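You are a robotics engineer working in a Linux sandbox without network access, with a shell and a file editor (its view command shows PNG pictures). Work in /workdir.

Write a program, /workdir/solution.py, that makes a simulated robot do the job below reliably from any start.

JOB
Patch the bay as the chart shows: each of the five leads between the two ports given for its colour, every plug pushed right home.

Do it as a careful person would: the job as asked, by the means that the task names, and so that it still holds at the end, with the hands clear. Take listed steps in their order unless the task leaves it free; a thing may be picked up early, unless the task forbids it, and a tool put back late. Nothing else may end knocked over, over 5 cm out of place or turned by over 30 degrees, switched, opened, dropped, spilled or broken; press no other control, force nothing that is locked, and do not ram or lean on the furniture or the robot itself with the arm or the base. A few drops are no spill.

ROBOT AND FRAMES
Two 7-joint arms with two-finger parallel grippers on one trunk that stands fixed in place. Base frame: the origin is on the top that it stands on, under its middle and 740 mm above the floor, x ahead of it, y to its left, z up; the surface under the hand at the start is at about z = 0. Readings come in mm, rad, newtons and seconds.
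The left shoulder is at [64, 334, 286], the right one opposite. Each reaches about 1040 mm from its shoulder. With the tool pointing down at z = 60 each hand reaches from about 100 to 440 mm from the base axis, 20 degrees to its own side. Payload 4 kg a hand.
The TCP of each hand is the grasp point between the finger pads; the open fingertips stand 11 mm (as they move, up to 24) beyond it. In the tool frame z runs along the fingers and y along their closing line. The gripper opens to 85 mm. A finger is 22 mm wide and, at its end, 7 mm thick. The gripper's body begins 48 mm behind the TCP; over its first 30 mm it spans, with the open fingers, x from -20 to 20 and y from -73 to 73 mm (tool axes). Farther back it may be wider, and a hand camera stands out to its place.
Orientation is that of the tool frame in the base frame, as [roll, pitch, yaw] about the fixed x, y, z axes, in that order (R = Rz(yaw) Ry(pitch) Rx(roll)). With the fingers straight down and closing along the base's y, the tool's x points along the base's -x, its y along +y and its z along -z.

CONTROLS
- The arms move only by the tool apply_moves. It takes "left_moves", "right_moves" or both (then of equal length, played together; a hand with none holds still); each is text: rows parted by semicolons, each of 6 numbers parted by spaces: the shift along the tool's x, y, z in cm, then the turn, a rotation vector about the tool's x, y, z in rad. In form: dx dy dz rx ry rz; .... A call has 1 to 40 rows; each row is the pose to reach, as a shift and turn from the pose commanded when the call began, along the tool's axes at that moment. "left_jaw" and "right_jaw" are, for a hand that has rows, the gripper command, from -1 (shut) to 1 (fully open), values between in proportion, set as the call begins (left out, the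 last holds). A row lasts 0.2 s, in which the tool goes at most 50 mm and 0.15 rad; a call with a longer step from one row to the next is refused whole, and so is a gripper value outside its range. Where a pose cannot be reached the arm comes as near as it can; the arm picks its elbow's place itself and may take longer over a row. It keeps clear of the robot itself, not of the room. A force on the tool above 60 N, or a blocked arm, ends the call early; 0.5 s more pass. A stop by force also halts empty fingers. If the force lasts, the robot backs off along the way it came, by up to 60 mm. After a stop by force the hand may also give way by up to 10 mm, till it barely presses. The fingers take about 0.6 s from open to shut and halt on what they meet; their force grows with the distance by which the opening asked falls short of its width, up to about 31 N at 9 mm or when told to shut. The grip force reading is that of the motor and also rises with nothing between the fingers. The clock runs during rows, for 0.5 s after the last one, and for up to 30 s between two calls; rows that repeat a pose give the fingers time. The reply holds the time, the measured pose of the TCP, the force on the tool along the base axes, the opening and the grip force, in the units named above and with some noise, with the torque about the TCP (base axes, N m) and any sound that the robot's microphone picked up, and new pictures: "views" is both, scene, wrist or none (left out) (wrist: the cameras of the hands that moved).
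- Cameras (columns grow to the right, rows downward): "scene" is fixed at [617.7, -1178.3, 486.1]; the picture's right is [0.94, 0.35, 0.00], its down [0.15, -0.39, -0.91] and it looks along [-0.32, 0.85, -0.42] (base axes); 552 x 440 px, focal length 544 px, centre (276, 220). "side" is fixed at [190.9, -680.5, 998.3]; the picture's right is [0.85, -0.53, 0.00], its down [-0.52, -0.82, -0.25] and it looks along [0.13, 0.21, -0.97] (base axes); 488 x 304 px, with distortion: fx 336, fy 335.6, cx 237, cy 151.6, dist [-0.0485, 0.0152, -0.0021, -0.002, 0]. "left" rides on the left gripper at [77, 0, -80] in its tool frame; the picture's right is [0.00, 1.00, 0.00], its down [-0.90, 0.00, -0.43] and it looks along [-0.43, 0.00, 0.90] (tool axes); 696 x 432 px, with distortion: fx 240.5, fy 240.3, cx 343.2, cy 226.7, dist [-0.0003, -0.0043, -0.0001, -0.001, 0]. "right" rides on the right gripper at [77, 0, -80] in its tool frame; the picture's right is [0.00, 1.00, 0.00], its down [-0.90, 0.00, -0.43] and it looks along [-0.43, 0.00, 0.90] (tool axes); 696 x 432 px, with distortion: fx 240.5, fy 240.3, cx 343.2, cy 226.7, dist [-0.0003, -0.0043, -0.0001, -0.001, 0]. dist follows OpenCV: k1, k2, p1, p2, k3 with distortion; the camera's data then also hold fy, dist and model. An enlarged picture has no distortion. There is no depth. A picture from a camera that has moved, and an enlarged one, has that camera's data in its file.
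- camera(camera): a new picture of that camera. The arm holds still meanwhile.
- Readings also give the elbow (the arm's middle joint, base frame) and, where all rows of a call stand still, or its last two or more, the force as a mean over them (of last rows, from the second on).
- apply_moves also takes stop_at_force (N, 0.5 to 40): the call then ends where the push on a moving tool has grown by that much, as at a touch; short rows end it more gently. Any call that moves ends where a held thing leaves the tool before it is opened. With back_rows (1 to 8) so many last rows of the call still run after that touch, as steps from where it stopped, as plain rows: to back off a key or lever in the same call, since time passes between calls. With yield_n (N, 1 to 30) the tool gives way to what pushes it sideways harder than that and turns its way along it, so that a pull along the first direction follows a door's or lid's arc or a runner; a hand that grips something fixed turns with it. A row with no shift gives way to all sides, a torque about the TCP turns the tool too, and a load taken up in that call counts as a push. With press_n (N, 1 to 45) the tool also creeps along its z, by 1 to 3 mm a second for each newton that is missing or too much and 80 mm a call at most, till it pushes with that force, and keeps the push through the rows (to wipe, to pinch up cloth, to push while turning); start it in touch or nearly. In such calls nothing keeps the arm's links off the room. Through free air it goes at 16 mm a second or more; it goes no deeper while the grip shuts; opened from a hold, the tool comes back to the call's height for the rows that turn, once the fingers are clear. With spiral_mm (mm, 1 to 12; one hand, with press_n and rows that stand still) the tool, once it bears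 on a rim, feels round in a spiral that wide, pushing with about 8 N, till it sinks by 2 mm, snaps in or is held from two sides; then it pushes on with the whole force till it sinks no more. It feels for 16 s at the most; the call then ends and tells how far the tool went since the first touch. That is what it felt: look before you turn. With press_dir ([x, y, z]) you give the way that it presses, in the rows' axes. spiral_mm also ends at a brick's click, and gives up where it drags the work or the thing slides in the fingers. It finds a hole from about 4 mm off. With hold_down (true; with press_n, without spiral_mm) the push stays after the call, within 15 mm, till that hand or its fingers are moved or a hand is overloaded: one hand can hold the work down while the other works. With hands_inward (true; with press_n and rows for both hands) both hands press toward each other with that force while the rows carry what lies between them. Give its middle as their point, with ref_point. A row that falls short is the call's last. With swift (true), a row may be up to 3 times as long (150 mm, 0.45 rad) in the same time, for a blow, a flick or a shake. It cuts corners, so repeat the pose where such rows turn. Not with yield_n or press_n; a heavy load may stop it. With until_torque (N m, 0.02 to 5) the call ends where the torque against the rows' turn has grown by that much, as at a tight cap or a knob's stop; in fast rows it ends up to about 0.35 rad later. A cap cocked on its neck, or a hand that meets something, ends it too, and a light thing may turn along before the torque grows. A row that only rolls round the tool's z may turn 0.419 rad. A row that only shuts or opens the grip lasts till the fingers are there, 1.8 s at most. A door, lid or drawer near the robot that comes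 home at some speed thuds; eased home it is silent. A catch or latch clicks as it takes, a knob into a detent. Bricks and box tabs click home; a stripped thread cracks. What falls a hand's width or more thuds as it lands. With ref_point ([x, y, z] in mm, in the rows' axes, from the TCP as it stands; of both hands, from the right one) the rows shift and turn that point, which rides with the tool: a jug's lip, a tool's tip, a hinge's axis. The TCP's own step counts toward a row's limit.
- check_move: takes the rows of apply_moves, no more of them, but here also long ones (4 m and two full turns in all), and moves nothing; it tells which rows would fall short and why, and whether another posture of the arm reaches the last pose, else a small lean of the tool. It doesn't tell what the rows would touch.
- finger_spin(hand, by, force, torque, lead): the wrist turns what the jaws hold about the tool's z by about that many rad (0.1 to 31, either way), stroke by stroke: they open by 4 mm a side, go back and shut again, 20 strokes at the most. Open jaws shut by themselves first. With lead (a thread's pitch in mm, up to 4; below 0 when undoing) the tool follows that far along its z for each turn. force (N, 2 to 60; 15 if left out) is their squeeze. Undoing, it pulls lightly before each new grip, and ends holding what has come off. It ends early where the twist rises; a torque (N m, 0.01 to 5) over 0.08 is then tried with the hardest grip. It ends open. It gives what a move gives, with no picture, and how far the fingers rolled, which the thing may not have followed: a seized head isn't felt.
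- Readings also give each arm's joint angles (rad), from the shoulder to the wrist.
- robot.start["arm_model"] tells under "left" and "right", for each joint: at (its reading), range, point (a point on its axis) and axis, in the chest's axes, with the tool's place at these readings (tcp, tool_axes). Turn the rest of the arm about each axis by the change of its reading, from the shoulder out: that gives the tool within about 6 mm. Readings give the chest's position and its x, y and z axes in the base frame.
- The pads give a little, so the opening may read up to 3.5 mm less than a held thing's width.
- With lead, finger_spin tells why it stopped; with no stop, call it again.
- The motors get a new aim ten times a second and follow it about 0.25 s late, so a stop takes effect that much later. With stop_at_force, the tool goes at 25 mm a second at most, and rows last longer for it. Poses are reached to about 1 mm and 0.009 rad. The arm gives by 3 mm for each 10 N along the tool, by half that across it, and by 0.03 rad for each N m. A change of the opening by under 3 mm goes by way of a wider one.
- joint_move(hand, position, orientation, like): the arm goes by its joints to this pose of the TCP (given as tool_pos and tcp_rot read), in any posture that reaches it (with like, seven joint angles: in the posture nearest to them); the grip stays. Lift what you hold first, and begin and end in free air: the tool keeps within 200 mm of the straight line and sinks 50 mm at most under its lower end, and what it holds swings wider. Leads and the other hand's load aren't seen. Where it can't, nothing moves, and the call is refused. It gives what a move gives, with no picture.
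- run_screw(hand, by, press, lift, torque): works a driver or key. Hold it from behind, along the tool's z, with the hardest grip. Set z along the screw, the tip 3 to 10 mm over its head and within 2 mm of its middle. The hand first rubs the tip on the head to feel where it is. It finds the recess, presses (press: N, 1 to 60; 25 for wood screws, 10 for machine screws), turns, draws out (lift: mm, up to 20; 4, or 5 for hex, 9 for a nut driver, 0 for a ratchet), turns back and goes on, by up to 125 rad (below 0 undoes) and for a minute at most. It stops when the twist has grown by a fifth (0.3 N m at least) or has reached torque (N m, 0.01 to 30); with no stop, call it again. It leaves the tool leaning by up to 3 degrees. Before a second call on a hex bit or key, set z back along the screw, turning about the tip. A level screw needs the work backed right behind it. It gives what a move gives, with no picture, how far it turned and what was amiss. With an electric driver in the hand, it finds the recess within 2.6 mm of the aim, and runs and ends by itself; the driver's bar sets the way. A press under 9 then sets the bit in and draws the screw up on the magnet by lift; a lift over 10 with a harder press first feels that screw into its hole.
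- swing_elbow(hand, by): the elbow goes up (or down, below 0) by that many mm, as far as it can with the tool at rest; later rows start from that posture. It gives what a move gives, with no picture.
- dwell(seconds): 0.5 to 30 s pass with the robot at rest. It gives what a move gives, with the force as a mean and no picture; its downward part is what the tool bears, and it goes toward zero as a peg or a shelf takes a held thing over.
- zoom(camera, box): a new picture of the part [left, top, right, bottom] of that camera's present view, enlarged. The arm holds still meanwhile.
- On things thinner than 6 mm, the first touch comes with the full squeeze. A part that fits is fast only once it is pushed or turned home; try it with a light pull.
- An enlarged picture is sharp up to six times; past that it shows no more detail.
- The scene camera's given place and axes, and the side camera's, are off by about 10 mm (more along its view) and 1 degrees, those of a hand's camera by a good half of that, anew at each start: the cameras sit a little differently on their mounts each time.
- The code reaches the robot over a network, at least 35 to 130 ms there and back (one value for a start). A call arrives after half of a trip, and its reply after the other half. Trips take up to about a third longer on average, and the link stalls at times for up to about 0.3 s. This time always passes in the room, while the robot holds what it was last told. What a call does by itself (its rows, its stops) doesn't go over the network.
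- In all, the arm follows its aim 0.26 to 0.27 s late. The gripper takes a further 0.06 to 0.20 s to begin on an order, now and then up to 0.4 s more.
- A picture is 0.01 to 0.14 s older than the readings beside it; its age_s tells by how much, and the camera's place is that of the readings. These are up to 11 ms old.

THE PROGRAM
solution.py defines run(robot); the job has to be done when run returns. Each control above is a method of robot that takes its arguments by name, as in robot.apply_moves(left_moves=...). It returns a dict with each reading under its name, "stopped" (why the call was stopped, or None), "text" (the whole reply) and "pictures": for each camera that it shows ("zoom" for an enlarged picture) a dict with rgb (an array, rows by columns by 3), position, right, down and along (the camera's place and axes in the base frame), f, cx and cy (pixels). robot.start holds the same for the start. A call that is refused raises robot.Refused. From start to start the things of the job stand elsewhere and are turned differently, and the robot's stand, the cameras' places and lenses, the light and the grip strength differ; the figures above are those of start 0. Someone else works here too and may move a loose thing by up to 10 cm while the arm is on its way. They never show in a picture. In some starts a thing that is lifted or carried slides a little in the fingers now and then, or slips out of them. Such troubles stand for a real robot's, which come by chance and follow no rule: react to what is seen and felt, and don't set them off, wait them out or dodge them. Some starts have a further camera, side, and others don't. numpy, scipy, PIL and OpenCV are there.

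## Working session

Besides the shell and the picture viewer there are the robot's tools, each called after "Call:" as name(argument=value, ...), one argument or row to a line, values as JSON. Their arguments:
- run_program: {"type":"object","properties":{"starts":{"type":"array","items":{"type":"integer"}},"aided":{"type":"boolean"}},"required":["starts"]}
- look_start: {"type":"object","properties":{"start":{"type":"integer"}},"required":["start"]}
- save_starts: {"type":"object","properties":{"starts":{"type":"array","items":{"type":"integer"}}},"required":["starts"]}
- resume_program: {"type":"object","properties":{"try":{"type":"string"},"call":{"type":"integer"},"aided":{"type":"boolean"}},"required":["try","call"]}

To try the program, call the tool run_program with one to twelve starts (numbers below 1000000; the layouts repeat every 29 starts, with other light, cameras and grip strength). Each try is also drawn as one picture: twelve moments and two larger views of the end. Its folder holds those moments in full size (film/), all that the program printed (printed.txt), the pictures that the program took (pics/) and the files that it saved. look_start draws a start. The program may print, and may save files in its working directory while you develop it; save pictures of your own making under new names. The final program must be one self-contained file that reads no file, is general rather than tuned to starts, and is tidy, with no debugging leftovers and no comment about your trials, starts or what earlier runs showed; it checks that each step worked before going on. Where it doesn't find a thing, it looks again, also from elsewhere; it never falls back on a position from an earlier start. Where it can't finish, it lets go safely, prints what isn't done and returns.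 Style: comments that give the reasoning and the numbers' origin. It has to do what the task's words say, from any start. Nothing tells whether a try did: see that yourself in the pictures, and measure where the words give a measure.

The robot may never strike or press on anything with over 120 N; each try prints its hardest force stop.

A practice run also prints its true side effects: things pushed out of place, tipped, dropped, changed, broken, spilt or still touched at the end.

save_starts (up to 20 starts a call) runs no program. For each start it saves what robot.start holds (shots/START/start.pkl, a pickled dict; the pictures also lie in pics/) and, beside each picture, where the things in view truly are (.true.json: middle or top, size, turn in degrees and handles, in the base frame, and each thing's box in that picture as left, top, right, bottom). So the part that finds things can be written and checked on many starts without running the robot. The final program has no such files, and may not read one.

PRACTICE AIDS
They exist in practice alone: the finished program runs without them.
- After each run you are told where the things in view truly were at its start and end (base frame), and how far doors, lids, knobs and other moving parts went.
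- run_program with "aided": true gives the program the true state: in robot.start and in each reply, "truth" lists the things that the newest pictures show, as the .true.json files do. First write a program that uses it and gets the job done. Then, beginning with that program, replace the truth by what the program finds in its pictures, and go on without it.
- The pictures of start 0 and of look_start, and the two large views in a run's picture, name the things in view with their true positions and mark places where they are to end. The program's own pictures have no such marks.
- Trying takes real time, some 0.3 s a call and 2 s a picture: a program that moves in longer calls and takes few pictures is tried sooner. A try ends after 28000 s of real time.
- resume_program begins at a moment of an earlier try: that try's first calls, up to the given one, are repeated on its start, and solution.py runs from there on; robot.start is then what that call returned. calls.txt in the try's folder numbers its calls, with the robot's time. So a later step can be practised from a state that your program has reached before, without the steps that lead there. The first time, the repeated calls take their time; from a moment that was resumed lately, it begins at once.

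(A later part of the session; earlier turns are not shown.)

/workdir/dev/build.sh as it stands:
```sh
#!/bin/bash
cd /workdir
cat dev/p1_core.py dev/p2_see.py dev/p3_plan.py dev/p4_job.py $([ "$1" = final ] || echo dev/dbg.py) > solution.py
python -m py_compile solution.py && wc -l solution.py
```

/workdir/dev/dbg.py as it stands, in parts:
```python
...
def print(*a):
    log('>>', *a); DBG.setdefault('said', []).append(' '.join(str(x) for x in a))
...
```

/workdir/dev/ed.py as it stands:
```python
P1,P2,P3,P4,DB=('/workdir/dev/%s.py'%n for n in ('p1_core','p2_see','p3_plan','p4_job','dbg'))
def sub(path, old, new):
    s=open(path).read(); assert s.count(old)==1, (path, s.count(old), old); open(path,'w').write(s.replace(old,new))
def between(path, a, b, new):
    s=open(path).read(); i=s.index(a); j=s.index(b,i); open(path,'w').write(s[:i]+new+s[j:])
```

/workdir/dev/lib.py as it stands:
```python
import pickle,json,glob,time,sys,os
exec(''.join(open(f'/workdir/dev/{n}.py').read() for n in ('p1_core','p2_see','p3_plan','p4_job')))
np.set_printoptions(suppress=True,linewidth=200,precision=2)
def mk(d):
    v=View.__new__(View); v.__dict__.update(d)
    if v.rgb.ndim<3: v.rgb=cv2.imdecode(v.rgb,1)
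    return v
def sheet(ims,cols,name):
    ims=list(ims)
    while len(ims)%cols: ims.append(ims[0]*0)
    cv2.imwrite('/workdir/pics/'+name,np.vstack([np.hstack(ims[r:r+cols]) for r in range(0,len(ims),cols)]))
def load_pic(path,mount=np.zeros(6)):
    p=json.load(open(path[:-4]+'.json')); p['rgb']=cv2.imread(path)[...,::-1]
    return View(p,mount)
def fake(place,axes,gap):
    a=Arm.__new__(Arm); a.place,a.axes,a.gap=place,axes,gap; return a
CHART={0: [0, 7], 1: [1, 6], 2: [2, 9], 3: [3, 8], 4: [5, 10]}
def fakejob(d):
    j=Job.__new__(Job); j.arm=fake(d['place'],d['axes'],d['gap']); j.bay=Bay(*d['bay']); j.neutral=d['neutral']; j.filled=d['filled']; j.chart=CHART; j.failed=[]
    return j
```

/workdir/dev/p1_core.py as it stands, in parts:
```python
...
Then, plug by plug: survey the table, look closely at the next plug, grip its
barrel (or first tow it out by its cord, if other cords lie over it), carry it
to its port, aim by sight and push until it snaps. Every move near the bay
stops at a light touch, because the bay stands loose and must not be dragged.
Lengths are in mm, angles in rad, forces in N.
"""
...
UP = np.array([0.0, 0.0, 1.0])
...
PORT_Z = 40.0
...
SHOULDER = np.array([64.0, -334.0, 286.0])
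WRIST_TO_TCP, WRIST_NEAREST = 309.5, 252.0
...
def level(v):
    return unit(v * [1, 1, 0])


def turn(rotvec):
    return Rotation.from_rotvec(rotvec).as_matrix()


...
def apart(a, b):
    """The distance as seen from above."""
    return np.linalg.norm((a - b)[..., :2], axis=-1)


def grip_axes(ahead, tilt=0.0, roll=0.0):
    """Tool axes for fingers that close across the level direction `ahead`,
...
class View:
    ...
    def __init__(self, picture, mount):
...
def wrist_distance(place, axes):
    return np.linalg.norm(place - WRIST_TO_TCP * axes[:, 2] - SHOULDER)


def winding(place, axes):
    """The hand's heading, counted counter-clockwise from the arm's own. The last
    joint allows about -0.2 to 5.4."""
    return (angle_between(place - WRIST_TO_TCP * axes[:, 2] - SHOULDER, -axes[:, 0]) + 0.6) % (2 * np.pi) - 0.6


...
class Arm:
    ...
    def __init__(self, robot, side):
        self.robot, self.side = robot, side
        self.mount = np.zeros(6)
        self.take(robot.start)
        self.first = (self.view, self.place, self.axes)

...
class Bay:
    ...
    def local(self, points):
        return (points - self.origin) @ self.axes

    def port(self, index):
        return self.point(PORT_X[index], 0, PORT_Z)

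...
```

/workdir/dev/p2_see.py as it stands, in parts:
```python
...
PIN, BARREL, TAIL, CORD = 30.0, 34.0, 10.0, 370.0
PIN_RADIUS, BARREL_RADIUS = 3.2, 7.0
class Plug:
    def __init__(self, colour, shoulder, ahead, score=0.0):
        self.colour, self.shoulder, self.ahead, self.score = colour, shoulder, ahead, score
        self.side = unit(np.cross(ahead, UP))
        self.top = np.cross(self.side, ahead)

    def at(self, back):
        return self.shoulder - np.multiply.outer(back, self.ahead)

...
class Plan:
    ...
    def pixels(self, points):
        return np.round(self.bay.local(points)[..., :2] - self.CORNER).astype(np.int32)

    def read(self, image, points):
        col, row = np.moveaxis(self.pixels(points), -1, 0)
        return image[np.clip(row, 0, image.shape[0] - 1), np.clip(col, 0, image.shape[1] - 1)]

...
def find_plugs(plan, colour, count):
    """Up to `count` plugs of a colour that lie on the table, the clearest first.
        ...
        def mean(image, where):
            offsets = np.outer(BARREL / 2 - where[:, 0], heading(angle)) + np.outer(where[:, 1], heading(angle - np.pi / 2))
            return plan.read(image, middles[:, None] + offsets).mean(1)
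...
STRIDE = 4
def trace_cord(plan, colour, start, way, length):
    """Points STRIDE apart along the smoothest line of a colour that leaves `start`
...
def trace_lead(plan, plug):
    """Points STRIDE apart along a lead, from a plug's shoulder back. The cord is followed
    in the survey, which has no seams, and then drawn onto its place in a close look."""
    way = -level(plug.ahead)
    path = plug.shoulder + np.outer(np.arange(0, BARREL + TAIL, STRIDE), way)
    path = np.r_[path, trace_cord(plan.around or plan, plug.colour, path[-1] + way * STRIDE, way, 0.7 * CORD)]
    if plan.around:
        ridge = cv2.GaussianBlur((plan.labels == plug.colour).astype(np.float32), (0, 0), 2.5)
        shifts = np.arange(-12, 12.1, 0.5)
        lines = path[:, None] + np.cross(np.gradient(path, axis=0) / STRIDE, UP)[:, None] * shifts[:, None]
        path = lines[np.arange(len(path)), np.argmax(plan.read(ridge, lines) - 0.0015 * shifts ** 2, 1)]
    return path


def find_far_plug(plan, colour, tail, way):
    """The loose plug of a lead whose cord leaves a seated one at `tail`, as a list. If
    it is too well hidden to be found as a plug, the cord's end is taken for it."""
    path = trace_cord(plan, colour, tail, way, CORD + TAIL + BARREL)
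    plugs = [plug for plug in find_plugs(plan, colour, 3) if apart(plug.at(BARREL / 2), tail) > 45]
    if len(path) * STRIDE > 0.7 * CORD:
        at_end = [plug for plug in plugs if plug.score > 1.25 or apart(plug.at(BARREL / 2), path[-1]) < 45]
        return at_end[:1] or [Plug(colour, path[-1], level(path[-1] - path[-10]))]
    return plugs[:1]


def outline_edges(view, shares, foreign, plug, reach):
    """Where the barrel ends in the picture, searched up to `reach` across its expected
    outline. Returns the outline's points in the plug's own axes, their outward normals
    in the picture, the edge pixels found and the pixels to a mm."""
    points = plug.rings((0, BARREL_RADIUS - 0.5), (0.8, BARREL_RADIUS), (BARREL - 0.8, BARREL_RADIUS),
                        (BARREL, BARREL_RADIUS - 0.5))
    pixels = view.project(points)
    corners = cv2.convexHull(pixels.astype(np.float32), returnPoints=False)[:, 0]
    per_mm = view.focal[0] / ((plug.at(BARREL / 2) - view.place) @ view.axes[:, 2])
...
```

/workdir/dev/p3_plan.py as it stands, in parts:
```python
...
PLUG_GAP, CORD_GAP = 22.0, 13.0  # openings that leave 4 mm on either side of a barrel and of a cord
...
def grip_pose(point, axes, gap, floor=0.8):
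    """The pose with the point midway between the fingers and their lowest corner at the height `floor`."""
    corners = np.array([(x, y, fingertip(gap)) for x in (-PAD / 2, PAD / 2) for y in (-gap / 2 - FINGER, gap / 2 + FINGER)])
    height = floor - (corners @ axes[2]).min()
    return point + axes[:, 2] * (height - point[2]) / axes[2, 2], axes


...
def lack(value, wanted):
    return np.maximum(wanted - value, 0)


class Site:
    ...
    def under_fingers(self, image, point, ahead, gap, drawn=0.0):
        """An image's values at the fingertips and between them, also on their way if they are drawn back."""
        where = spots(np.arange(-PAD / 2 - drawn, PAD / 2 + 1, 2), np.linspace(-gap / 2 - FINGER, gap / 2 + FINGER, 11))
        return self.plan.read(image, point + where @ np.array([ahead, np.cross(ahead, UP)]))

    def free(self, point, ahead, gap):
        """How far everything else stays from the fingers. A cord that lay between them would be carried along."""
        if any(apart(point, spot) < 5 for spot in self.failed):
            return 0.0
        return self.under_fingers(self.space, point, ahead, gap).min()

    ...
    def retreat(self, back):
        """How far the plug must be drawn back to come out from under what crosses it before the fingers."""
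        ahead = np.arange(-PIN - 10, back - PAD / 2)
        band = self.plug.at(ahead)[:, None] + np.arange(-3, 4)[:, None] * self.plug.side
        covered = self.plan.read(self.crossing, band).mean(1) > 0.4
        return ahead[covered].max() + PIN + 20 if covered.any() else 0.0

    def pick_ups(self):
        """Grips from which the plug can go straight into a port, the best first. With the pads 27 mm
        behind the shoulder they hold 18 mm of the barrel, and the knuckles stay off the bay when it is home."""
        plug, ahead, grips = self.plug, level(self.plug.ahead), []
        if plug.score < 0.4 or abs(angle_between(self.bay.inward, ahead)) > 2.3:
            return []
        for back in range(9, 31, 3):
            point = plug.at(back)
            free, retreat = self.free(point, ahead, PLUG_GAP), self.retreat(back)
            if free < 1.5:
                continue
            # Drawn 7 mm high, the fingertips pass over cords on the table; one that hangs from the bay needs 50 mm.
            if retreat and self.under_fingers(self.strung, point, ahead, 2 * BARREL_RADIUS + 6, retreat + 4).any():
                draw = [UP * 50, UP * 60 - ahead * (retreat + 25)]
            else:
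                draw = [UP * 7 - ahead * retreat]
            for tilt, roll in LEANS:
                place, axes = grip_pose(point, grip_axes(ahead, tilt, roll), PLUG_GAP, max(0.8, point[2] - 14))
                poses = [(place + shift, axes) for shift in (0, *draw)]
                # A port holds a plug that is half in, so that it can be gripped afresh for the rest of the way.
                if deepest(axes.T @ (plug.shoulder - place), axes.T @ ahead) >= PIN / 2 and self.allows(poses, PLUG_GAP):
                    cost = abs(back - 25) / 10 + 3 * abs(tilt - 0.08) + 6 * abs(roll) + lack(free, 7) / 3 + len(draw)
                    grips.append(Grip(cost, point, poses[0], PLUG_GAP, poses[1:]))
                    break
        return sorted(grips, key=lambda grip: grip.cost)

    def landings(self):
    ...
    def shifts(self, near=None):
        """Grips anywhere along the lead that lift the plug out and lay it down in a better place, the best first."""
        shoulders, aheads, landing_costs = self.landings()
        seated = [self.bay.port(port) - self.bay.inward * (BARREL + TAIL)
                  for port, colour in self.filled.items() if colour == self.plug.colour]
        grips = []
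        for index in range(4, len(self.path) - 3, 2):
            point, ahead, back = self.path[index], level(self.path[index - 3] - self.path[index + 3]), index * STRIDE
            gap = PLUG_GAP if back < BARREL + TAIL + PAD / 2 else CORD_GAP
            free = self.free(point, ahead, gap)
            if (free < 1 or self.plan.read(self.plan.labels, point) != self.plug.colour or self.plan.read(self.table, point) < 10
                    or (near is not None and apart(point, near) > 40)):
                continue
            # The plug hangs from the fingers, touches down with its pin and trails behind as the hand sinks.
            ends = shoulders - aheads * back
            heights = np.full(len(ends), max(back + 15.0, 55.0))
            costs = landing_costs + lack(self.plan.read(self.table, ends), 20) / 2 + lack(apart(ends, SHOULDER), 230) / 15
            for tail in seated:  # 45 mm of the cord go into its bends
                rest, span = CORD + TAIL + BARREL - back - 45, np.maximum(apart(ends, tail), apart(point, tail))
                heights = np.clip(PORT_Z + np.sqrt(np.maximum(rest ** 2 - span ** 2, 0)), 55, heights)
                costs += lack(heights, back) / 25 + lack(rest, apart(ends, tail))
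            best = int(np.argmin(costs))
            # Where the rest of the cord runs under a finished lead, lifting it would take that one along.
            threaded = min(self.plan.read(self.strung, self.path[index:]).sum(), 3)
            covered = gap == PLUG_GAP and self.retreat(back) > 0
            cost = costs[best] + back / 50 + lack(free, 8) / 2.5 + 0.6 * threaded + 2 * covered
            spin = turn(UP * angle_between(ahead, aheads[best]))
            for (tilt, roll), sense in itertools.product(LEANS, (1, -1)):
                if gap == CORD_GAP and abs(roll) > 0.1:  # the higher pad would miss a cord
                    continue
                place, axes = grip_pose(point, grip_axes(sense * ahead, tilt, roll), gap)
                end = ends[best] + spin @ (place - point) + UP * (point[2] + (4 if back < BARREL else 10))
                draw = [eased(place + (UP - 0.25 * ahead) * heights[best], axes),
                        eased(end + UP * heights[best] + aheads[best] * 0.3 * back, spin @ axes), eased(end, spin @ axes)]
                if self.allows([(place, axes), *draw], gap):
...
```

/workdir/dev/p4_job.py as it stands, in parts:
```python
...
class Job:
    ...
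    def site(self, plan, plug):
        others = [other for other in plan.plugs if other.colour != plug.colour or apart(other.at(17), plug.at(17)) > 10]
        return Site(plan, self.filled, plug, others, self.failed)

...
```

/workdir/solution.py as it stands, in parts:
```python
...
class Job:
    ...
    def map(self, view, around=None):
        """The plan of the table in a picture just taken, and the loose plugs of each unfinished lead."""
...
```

View /workdir/pics/a.png

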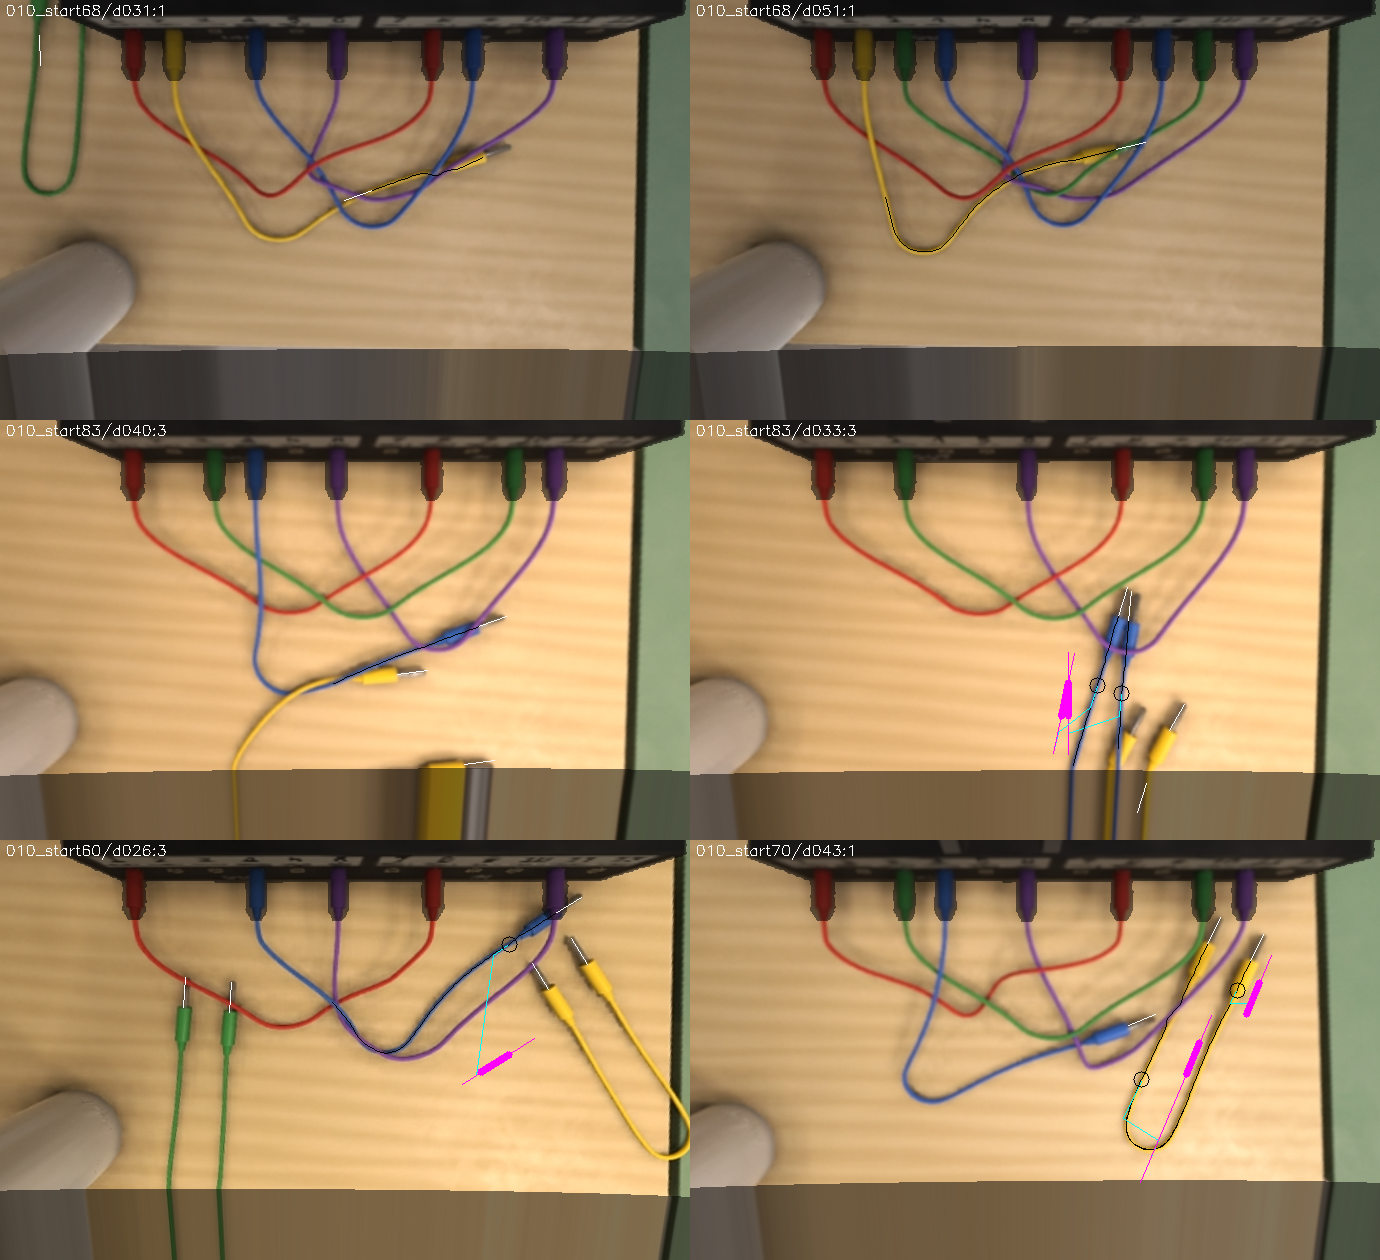

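```bash
cd /workdir; cat > dev/t17.py <<'EOF'
exec(open('/workdir/dev/lib.py').read())
ims=[]
for a in sys.argv[1:]:
    f,c=a.split(':'); c=int(c)
    d=pickle.load(open(glob.glob('/workdir/runs/'+f+'*.pkl')[0],'rb')); j=fakejob(d)
    view=mk(d['view']); plan,plugs=j.map(view); im=plan.rgb[...,::-1].copy(); im[~plan.known]//=2
    L=lambda pts,col,w=1,cl=False: cv2.polylines(im,[plan.pixels(np.array(pts))],cl,col,w)
    seated=[p for p in CHART[c] if p in j.filled]
    tail = j.bay.port(seated[0]) - j.bay.inward * (BARREL + TAIL)
    tail = view.place + (tail - view.place) * (BARREL_RADIUS - view.place[2]) / (PORT_Z - view.place[2])
    path=trace_cord(plan,c,tail,-j.bay.inward,CORD+TAIL+BARREL); L(path,(0,0,0)); print(a,len(path)*4)
    for p in find_plugs(plan,c,4): L(p.at(np.array([-30,0])),(255,255,255)); print('  ',j.bay.local(p.shoulder).round(),round(p.score,2))
    s=j.site(plan,plugs[c][0])
    for index in range(4,len(s.path)-3,2):
        point, ahead = s.path[index], level(s.path[index - 3] - s.path[index + 3])
        print(index*4,j.bay.local(point)[:2].round(),'free %.0f'%s.free(point,ahead,13),plan.read(plan.labels,point),'wind',[round(winding(*grip_pose(point,grip_axes(k*ahead,0.08),13)),1) for k in (1,-1)], 'wrist %.0f'%wrist_distance(*grip_pose(point,grip_axes(ahead,0.08),13)))
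    im=im[::-1][80:,90:780].copy(); ims.append(cv2.resize(im,None,fx=1,fy=1))
sheet(ims,2,'a.png')
EOF
python dev/t17.py 010_start68/d031:1 010_start68/d051:1 010_start83/d040:3
```

```text
010_start68/d031:1 368
   [-190.  -49.    7.] 0.94
   [-176.  -94.    7.] 0.94
   [  12. -151.    7.] 0.87
   [ -96. -203.    7.] 0.83
16 [  27. -145.] free 0 1 wind [np.float64(3.1), np.float64(0.0)] wrist 342
24 [  35. -143.] free 0 1 wind [np.float64(3.1), np.float64(0.0)] wrist 350
32 [  42. -140.] free 0 1 wind [np.float64(3.1), np.float64(0.0)] wrist 358
40 [  50. -137.] free 0 1 wind [np.float64(3.1), np.float64(-0.1)] wrist 366
48 [  57. -135.] free 0 1 wind [np.float64(3.0), np.float64(-0.2)] wrist 374
56 [  65. -134.] free 0 1 wind [np.float64(2.8), np.float64(-0.3)] wrist 381
64 [  73. -136.] free 0 3 wind [np.float64(2.9), np.float64(-0.3)] wrist 388
72 [  81. -134.] free 0 4 wind [np.float64(3.0), np.float64(-0.1)] wrist 396
80 [  88. -131.] free 0 4 wind [np.float64(3.1), np.float64(-0.0)] wrist 404
88 [  96. -130.] free 0 -1 wind [np.float64(3.1), np.float64(-0.0)] wrist 412
96 [ 104. -127.] free 0 1 wind [np.float64(3.2), np.float64(0.1)] wrist 420
104 [ 111. -123.] free 0 1 wind [np.float64(3.3), np.float64(0.1)] wrist 428
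010_start68/d051:1 416
   [  65. -110.    7.] 1.32
   [   7. -129.    7.] 0.99
   [-189.  -77.    7.] 0.94
   [-147. -213.    7.] 0.83
16 [  50. -114.] free 0 1 wind [np.float64(-0.2), np.float64(3.0)] wrist 324
24 [  42. -116.] free 0 1 wind [np.float64(-0.2), np.float64(3.0)] wrist 316
32 [  34. -118.] free 0 1 wind [np.float64(-0.2), np.float64(3.0)] wrist 308
40 [  27. -120.] free 0 1 wind [np.float64(-0.2), np.float64(3.0)] wrist 301
48 [  19. -121.] free 1 1 wind [np.float64(-0.3), np.float64(2.9)] wrist 293
56 [  11. -122.] free 0 1 wind [np.float64(-0.3), np.float64(2.9)] wrist 286
64 [   3. -124.] free 0 1 wind [np.float64(-0.2), np.float64(2.9)] wrist 278
72 [  -5. -126.] free 0 1 wind [np.float64(-0.2), np.float64(3.0)] wrist 270
80 [ -12. -129.] free 0 1 wind [np.float64(-0.1), np.float64(3.0)] wrist 262
88 [ -20. -131.] free 0 1 wind [np.float64(-0.1), np.float64(3.0)] wrist 254
96 [ -27. -133.] free 0 -1 wind [np.float64(-0.0), np.float64(3.1)] wrist 246
104 [ -34. -137.] free 0 -1 wind [np.float64(0.0), np.float64(3.2)] wrist 238
112 [ -41. -141.] free 0 4 wind [np.float64(0.1), np.float64(3.2)] wrist 231
120 [ -48. -145.] free 0 1 wind [np.float64(0.1), np.float64(3.2)] wrist 223
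128 [ -55. -150.] free 0 1 wind [np.float64(0.2), np.float64(3.3)] wrist 215
136 [ -61. -155.] free 0 1 wind [np.float64(0.3), np.float64(3.4)] wrist 208
144 [ -67. -160.] free 0 1 wind [np.float64(0.4), np.float64(3.4)] wrist 201
152 [ -73. -165.] free 0 1 wind [np.float64(0.5), np.float64(3.5)] wrist 195
160 [ -78. -171.] free 0 1 wind [np.float64(0.5), np.float64(3.6)] wrist 189
168 [ -83. -178.] free 1 1 wind [np.float64(0.6), np.float64(3.6)] wrist 183
176 [ -88. -184.] free 7 1 wind [np.float64(0.7), np.float64(3.6)] wrist 177
184 [ -93. -190.] free 14 1 wind [np.float64(0.7), np.float64(3.6)] wrist 171
192 [ -98. -197.] free 22 1 wind [np.float64(0.6), np.float64(3.6)] wrist 164
200 [-103. -202.] free 28 1 wind [np.float64(0.6), np.float64(3.6)] wrist 156
208 [-109. -208.] free 35 1 wind [np.float64(0.4), np.float64(3.4)] wrist 148
216 [-116. -211.] free 40 1 wind [np.float64(0.1), np.float64(3.2)] wrist 139
224 [-124. -212.] free 45 1 wind [np.float64(-0.2), np.float64(3.0)] wrist 132
232 [-132. -212.] free 50 1 wind [np.float64(-0.6), np.float64(2.8)] wrist 128
240 [-140. -210.] free 46 1 wind [np.float64(5.4), np.float64(2.5)] wrist 126
248 [-147. -205.] free 40 1 wind [np.float64(5.0), np.float64(2.3)] wrist 128
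256 [-152. -199.] free 34 1 wind [np.float64(4.7), np.float64(2.0)] wrist 132
264 [-156. -192.] free 29 1 wind [np.float64(4.5), np.float64(1.7)] wrist 138
272 [-158. -185.] free 20 1 wind [np.float64(4.3), np.float64(1.5)] wrist 144
280 [-160. -177.] free 12 1 wind [np.float64(4.2), np.float64(1.4)] wrist 149
288 [-162. -169.] free 5 1 wind [np.float64(4.1), np.float64(1.4)] wrist 153
010_start83/d040:3 412
   [ 118. -167.    7.] 1.24
   [  63. -187.    7.] 0.9
16 [ 103. -173.] free 0 3 wind [np.float64(0.1), np.float64(3.3)] wrist 416
24 [  95. -175.] free 0 3 wind [np.float64(0.1), np.float64(3.3)] wrist 408
32 [  88. -178.] free 0 3 wind [np.float64(0.1), np.float64(3.3)] wrist 400
40 [  80. -181.] free 0 3 wind [np.float64(0.2), np.float64(3.3)] wrist 392
48 [  73. -184.] free 0 3 wind [np.float64(0.2), np.float64(3.3)] wrist 385
56 [  66. -187.] free 0 4 wind [np.float64(0.2), np.float64(3.3)] wrist 377
64 [  58. -189.] free 0 4 wind [np.float64(0.1), np.float64(3.3)] wrist 369
72 [  50. -192.] free 0 3 wind [np.float64(0.1), np.float64(3.3)] wrist 361
80 [  43. -194.] free 0 3 wind [np.float64(0.2), np.float64(3.3)] wrist 353
88 [  35. -197.] free 0 3 wind [np.float64(0.2), np.float64(3.3)] wrist 346
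96 [  28. -200.] free 0 3 wind [np.float64(0.2), np.float64(3.3)] wrist 338
104 [  21. -203.] free 0 3 wind [np.float64(0.2), np.float64(3.3)] wrist 330
112 [  13. -206.] free 0 3 wind [np.float64(0.2), np.float64(3.3)] wrist 322
120 [   6. -209.] free 0 3 wind [np.float64(0.2), np.float64(3.4)] wrist 315
128 [  -2. -213.] free 0 3 wind [np.float64(0.3), np.float64(3.4)] wrist 307
136 [  -9. -216.] free 0 3 wind [np.float64(0.3), np.float64(3.4)] wrist 300
144 [ -16. -219.] free 0 3 wind [np.float64(0.3), np.float64(3.4)] wrist 292
```

```bash
cd /workdir; cat > dev/t18.py <<'EOF'
exec(open('/workdir/dev/lib.py').read())
a=sys.argv[1]
f,c=a.split(':'); c=int(c)
d=pickle.load(open(glob.glob('/workdir/runs/'+f+'*.pkl')[0],'rb')); j=fakejob(d)
view=mk(d['view']); plan,plugs=j.map(view)
s=j.site(plan,plugs[c][0])
old=s.allows
def al(poses,gap):
    r=old(poses,gap)
    if wrist_distance(*poses[0])>WRIST_NEAREST: print([j.bay.local(p).round().tolist() for p,_ in poses],[round(float(winding(*p)),1) for p in poses],[round(float(wrist_distance(*p))) for p in poses],r)
    return r
s.allows=al
s.shifts()
EOF
python dev/t18.py 010_start68/d051:1 | head -30
```

```text
[[-86.0, -181.0, 26.0], [-107.0, -209.0, 169.0], [-190.0, -51.0, 179.0], [-138.0, -39.0, 36.0]] [3.6, 3.6, 5.0, 5.3] [253, 286, 270, 257] False
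[[-84.0, -178.0, 27.0], [-105.0, -206.0, 170.0], [-193.0, -52.0, 180.0], [-142.0, -40.0, 37.0]] [3.5, 3.5, 4.8, 5.2] [296, 314, 255, 254] False
[[-86.0, -181.0, 26.0], [-107.0, -209.0, 169.0], [-190.0, -51.0, 179.0], [-138.0, -39.0, 36.0]] [0.4, 0.5, 1.9, 2.2] [253, 286, 270, 257] False
[[-84.0, -182.0, 28.0], [-106.0, -210.0, 170.0], [-191.0, -49.0, 180.0], [-139.0, -37.0, 38.0]] [3.7, 3.8, 5.0, 5.2] [268, 300, 292, 254] False
[[-84.0, -179.0, 27.0], [-106.0, -207.0, 169.0], [-192.0, -51.0, 179.0], [-141.0, -39.0, 37.0]] [0.4, 0.4, 1.7, 2.1] [281, 305, 260, 256] False
[[-85.0, -176.0, 28.0], [-107.0, -205.0, 171.0], [-193.0, -54.0, 181.0], [-142.0, -42.0, 38.0]] [3.4, 3.4, 4.8, 5.3] [287, 305, 252, 257] False
[[-82.0, -179.0, 28.0], [-103.0, -207.0, 171.0], [-194.0, -50.0, 181.0], [-143.0, -38.0, 38.0]] [3.6, 3.7, 4.8, 5.1] [308, 325, 277, 253] False
[[-84.0, -182.0, 28.0], [-106.0, -210.0, 170.0], [-191.0, -49.0, 180.0], [-139.0, -37.0, 38.0]] [0.6, 0.6, 1.9, 2.1] [268, 300, 292, 254] False
[[-83.0, -177.0, 27.0], [-105.0, -206.0, 170.0], [-194.0, -52.0, 180.0], [-143.0, -40.0, 37.0]] [0.3, 0.4, 1.6, 2.0] [310, 323, 255, 257] False
[[-82.0, -180.0, 28.0], [-104.0, -208.0, 171.0], [-193.0, -49.0, 181.0], [-141.0, -37.0, 38.0]] [0.5, 0.6, 1.7, 2.0] [295, 317, 282, 255] False
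[[-86.0, -177.0, 28.0], [-107.0, -206.0, 171.0], [-192.0, -54.0, 181.0], [-140.0, -42.0, 38.0]] [0.2, 0.3, 1.8, 2.2] [272, 295, 253, 254] False
[[-81.0, -178.0, 28.0], [-103.0, -206.0, 171.0], [-195.0, -50.0, 181.0], [-144.0, -38.0, 38.0]] [0.5, 0.5, 1.6, 2.0] [322, 334, 273, 256] False
[[-84.0, -175.0, 28.0], [-106.0, -204.0, 171.0], [-194.0, -54.0, 181.0], [-143.0, -42.0, 38.0]] [0.2, 0.2, 1.7, 2.1] [301, 315, 256, 254] False
[[-88.0, -185.0, 27.0], [-107.0, -208.0, 148.0], [-212.0, -50.0, 158.0], [-158.0, -38.0, 37.0]] [3.5, 3.5, 4.7, 5.1] [289, 300, 252, 253] False
[[-89.0, -188.0, 28.0], [-107.0, -212.0, 148.0], [-209.0, -48.0, 158.0], [-155.0, -35.0, 38.0]] [3.7, 3.8, 4.9, 5.2] [262, 285, 279, 252] False
[[-89.0, -185.0, 27.0], [-108.0, -209.0, 147.0], [-211.0, -50.0, 157.0], [-157.0, -38.0, 37.0]] [0.4, 0.4, 1.7, 2.0] [275, 291, 256, 255] False
[[-90.0, -183.0, 28.0], [-109.0, -206.0, 149.0], [-212.0, -53.0, 159.0], [-158.0, -40.0, 38.0]] [3.4, 3.4, 4.8, 5.2] [280, 292, 252, 255] False
[[-86.0, -186.0, 28.0], [-105.0, -209.0, 149.0], [-213.0, -48.0, 159.0], [-159.0, -36.0, 38.0]] [3.6, 3.7, 4.7, 5.1] [301, 313, 267, 254] False
[[-89.0, -188.0, 28.0], [-107.0, -212.0, 148.0], [-209.0, -48.0, 158.0], [-155.0, -35.0, 38.0]] [0.6, 0.6, 1.8, 2.0] [262, 285, 279, 252] False
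[[-88.0, -184.0, 27.0], [-106.0, -207.0, 148.0], [-213.0, -51.0, 158.0], [-159.0, -38.0, 37.0]] [0.3, 0.4, 1.5, 2.0] [303, 310, 253, 257] False
[[-87.0, -186.0, 28.0], [-106.0, -210.0, 149.0], [-211.0, -48.0, 159.0], [-158.0, -36.0, 38.0]] [0.5, 0.6, 1.6, 2.0] [288, 303, 271, 255] False
[[-91.0, -184.0, 28.0], [-109.0, -207.0, 149.0], [-210.0, -52.0, 159.0], [-157.0, -40.0, 38.0]] [0.2, 0.3, 1.7, 2.1] [265, 281, 256, 257] False
[[-86.0, -185.0, 28.0], [-104.0, -208.0, 149.0], [-214.0, -49.0, 159.0], [-160.0, -36.0, 38.0]] [0.5, 0.5, 1.5, 1.9] [315, 322, 264, 253] False
[[-89.0, -182.0, 28.0], [-108.0, -206.0, 149.0], [-213.0, -53.0, 159.0], [-159.0, -40.0, 38.0]] [0.2, 0.2, 1.6, 2.0] [295, 302, 253, 253] False
[[-93.0, -191.0, 27.0], [-108.0, -208.0, 116.0], [-206.0, -49.0, 126.0], [-150.0, -36.0, 37.0]] [3.5, 3.5, 4.8, 5.2] [283, 287, 257, 256] False
[[-93.0, -195.0, 28.0], [-108.0, -212.0, 117.0], [-204.0, -46.0, 127.0], [-148.0, -33.0, 38.0]] [3.7, 3.7, 5.0, 5.2] [255, 268, 261, 256] False
[[-94.0, -192.0, 27.0], [-108.0, -209.0, 116.0], [-205.0, -49.0, 126.0], [-149.0, -36.0, 37.0]] [0.4, 0.4, 1.8, 2.1] [269, 276, 256, 252] False
[[-94.0, -189.0, 28.0], [-109.0, -206.0, 118.0], [-206.0, -51.0, 128.0], [-150.0, -38.0, 38.0]] [3.3, 3.4, 4.9, 5.2] [274, 279, 257, 252] False
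[[-91.0, -192.0, 28.0], [-106.0, -209.0, 118.0], [-207.0, -47.0, 128.0], [-151.0, -34.0, 38.0]] [3.6, 3.7, 4.8, 5.1] [295, 299, 254, 256] False
[[-93.0, -195.0, 28.0], [-108.0, -212.0, 117.0], [-204.0, -46.0, 127.0], [-148.0, -33.0, 38.0]] [0.6, 0.6, 1.8, 2.1] [255, 268, 261, 256] FalseException ignored on flushing sys.stdout:
BrokenPipeError: [Errno 32] Broken pipe
```

```bash
cd /workdir; cat > /tmp/e.py <<'EOF'
exec(open('/workdir/dev/ed.py').read())
sub(P2,'''    def __init__(self, colour, shoulder, ahead, score=0.0):
        self.colour, self.shoulder, self.ahead, self.score = colour, shoulder, ahead, score
''','''    def __init__(self, colour, shoulder, ahead, score=0.0):
        self.colour, self.shoulder, self.ahead, self.score = colour, shoulder, ahead, score
        self.lead = None  # points along its lead from the shoulder back, once that has been traced
''')
sub(P2,'''    way = -level(plug.ahead)
    path = plug.shoulder + np.outer(np.arange(0, BARREL + TAIL, STRIDE), way)
    path = np.r_[path, trace_cord(plan.around or plan, plug.colour, path[-1] + way * STRIDE, way, 0.7 * CORD)]
    if plan.around:''','''    way, path = -level(plug.ahead), plug.lead
    if path is None:
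        path = plug.shoulder + np.outer(np.arange(0, BARREL + TAIL, STRIDE), way)
        path = np.r_[path, trace_cord(plan.around or plan, plug.colour, path[-1] + way * STRIDE, way, 0.6 * CORD)]
    if plan.around:''')
between(P2,'def find_far_plug','def outline_edges','''def find_far_plug(plan, colour, tail, way):
    """The loose plug of a lead whose cord leaves a seated one at `tail`, as a list. If
    it is too well hidden to be found as a plug, the cord's end is taken for it."""
    path = trace_cord(plan, colour, tail, way, CORD + TAIL + BARREL + 40)  # raised cord looks longer
    plugs = [plug for plug in find_plugs(plan, colour, 3) if apart(plug.at(BARREL / 2), tail) > 45]
    if len(path) * STRIDE < 0.7 * CORD:
        return plugs[:1]
    end = Plug(colour, path[-1], level(path[-1] - path[-10]))
    plugs = [plug for plug in plugs if plug.score > 1.25 or apart(plug.shoulder, end.shoulder) < 45 and plug.ahead @ end.ahead > 0.5]
    plug = (plugs + [end])[0]
    nearest = np.argmin(apart(path, plug.shoulder))
    if apart(path[nearest], plug.shoulder) < 20 and nearest * STRIDE > 0.7 * CORD:
        plug.lead = path[nearest:15:-1]  # the first 60 mm hang in the air
    return [plug]


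''')
sub(P3,'''        if any(apart(point, spot) < 5 for spot in self.failed):
            return 0.0
''','''        if any(apart(point, spot) < 5 for spot in self.failed):
            return -1.0
''')
between(P3,'''            if (free < 1 or self.plan.read(self.plan.labels''','''        return sorted(grips, key=lambda grip: grip.cost)
''' if False else '''            spin = turn(UP''','''            if (free < 0 or self.plan.read(self.plan.labels, point) != self.plug.colour or self.plan.read(self.table, point) < 10
                    or (near is not None and apart(point, near) > 40)):
                continue
            # The plug hangs from the fingers, touches down with its pin and trails behind as the hand sinks.
            ends = shoulders - aheads * back
            heights = np.full(len(ends), max(back + 15.0, 55.0))
            costs = landing_costs + lack(self.plan.read(self.table, ends), 20) / 2 + lack(apart(ends, SHOULDER), 230) / 15
            costs += lack(self.plan.read(self.clear, ends), 15) / 5 + lack(-self.bay.local(ends)[:, 1], 90)
            for tail in seated:  # 45 mm of the cord go into its bends
                rest, span = CORD + TAIL + BARREL - back - 45, np.maximum(apart(ends, tail), apart(point, tail))
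                heights = np.clip(PORT_Z + np.sqrt(np.maximum(rest ** 2 - span ** 2, 0)), 55, heights)
                costs += lack(heights, back) / 25 + lack(rest, apart(ends, tail))
            best = int(np.argmin(costs))
            # Where the rest of the cord runs under a finished lead, lifting it would take that one along.
            threaded = min(self.plan.read(self.strung, self.path[index:]).sum(), 3)
            covered = gap == PLUG_GAP and self.retreat(back) > 0
            crowded = np.mean(self.under_fingers(self.space, point, ahead, gap) < 1)  # a last resort
            cost = costs[best] + back / 50 + lack(free, 8) / 2.5 + 0.6 * threaded + 2 * covered + 20 * np.sqrt(crowded)
''')
EOF
python /tmp/e.py; time python dev/t16.py 010_start68/d031:1 010_start68/d051:1 010_start83/d040:3 010_start83/d033:3 010_start60/d026:3 010_start70/d043:1
```

```text
010_start68/d031 yellow [ 123. -116.    7.] 0.00 29 grips ['13.3', '13.4', '13.8'] t 1.2
    s 16 h 80 wind -0.1 0.4
010_start68/d051 yellow [  65. -110.    7.] 1.32 30 grips ['11.7', '13.5', '14.7'] t 1.2
    s 56 h 96 wind -0.2 0.5
010_start83/d040 blue [ 118. -167.    7.] 1.24 30 grips ['10.3', '12.4', '13.3'] t 0.9
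    s 72 h 112 wind 0.2 0.6
010_start83/d033 blue [  78. -162.    7.] 1.22 12 grips ['2.0', '2.1', '2.3'] t 0.7
    s 72 h 112 wind 1.5 1.7
010_start83/d033 blue [  68. -157.    7.] 1.20 16 grips ['2.0', '2.4', '2.4'] t 0.8
    s 72 h 112 wind 1.2 1.5
010_start60/d026 blue [195. -34.   7.] 1.15 32 grips ['3.7', '3.9', '4.1'] t 1.4
    s 48 h 88 wind 0.2 0.5
010_start70/d043 yellow [200. -82.   7.] 1.50 30 grips ['0.9', '1.0', '1.1'] t 1.1
    s 32 h 80 wind 0.9 0.9
010_start70/d043 yellow [157. -65.   7.] 1.45 26 grips ['3.7', '3.9', '4.0'] t 1.2
    s 152 h 192 wind 1.0 1.2
real	0m7.059s
user	0m7.037s
sys	0m0.188s
```

View /workdir/pics/a.png

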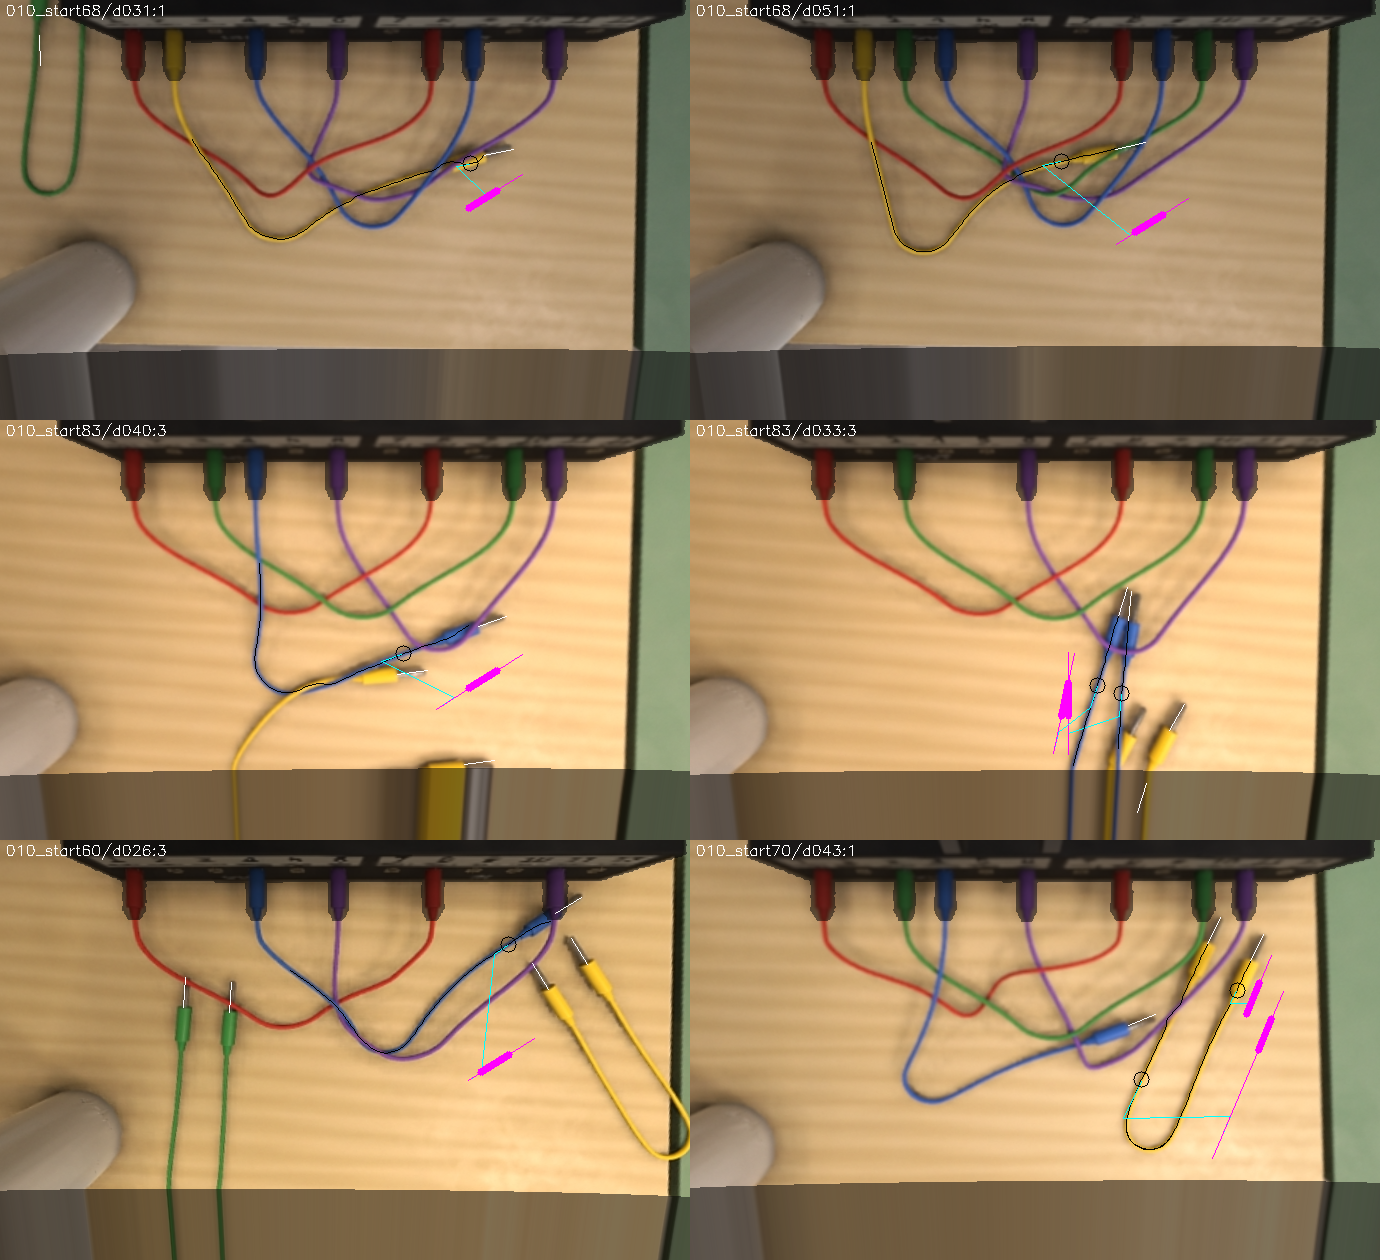

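```bash
cd /workdir; cat > /tmp/e.py <<'EOF'
exec(open('/workdir/dev/ed.py').read())
sub(P3,'''            cost = costs[best] + back / 50 + lack(free, 8) / 2.5 + 0.6 * threaded + 2 * covered + 20 * np.sqrt(crowded)
''','''            # Even a poor landing leaves the plug on top, so a clean grip counts for more.
            cost = costs[best] / 2 + back / 60 + lack(free, 8) / 2.5 + 0.6 * threaded + 2 * covered + 20 * np.sqrt(crowded)
''')
sub(P1,'''barrel (or first tow it out by its cord, if other cords lie over it), carry it
to its port, aim by sight and push until it snaps. Every move near the bay
stops at a light touch, because the bay stands loose and must not be dragged.
''','''barrel (or first lift it into the open by its cord, if it lies badly), carry it
to its port, aim by sight and push until it snaps. Every move near the bay
stops at a light touch, because the bay stands loose and must not be dragged.
''')
EOF
python /tmp/e.py; python dev/t16.py 010_start68/d031:1 010_start68/d051:1 010_start83/d040:3 010_start83/d033:3 010_start60/d026:3 010_start70/d043:1; dev/build.sh
```

```text
010_start68/d031 yellow [ 123. -116.    7.] 0.00 29 grips ['9.8', '10.9', '11.7'] t 1.2
    s 176 h 80 wind 3.4 3.0
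010_start68/d051 yellow [  65. -110.    7.] 1.32 30 grips ['9.5', '9.9', '10.6'] t 1.1
    s 176 h 170 wind 0.4 2.0
010_start83/d040 blue [ 118. -167.    7.] 1.24 30 grips ['9.8', '11.8', '11.9'] t 0.8
    s 72 h 112 wind 0.2 0.6
010_start83/d033 blue [  78. -162.    7.] 1.22 12 grips ['1.5', '1.6', '1.7'] t 0.6
    s 72 h 112 wind 1.5 1.7
010_start83/d033 blue [  68. -157.    7.] 1.20 16 grips ['1.5', '1.7', '1.8'] t 0.7
    s 72 h 112 wind 1.2 1.5
010_start60/d026 blue [195. -34.   7.] 1.15 32 grips ['3.1', '3.2', '3.4'] t 1.2
    s 48 h 88 wind 0.2 0.5
010_start70/d043 yellow [200. -82.   7.] 1.50 30 grips ['0.7', '0.8', '0.9'] t 1.0
    s 32 h 80 wind 0.9 0.9
010_start70/d043 yellow [157. -65.   7.] 1.45 26 grips ['2.9', '3.0', '3.1'] t 1.2
    s 152 h 192 wind 1.0 1.2
1561 solution.py
```

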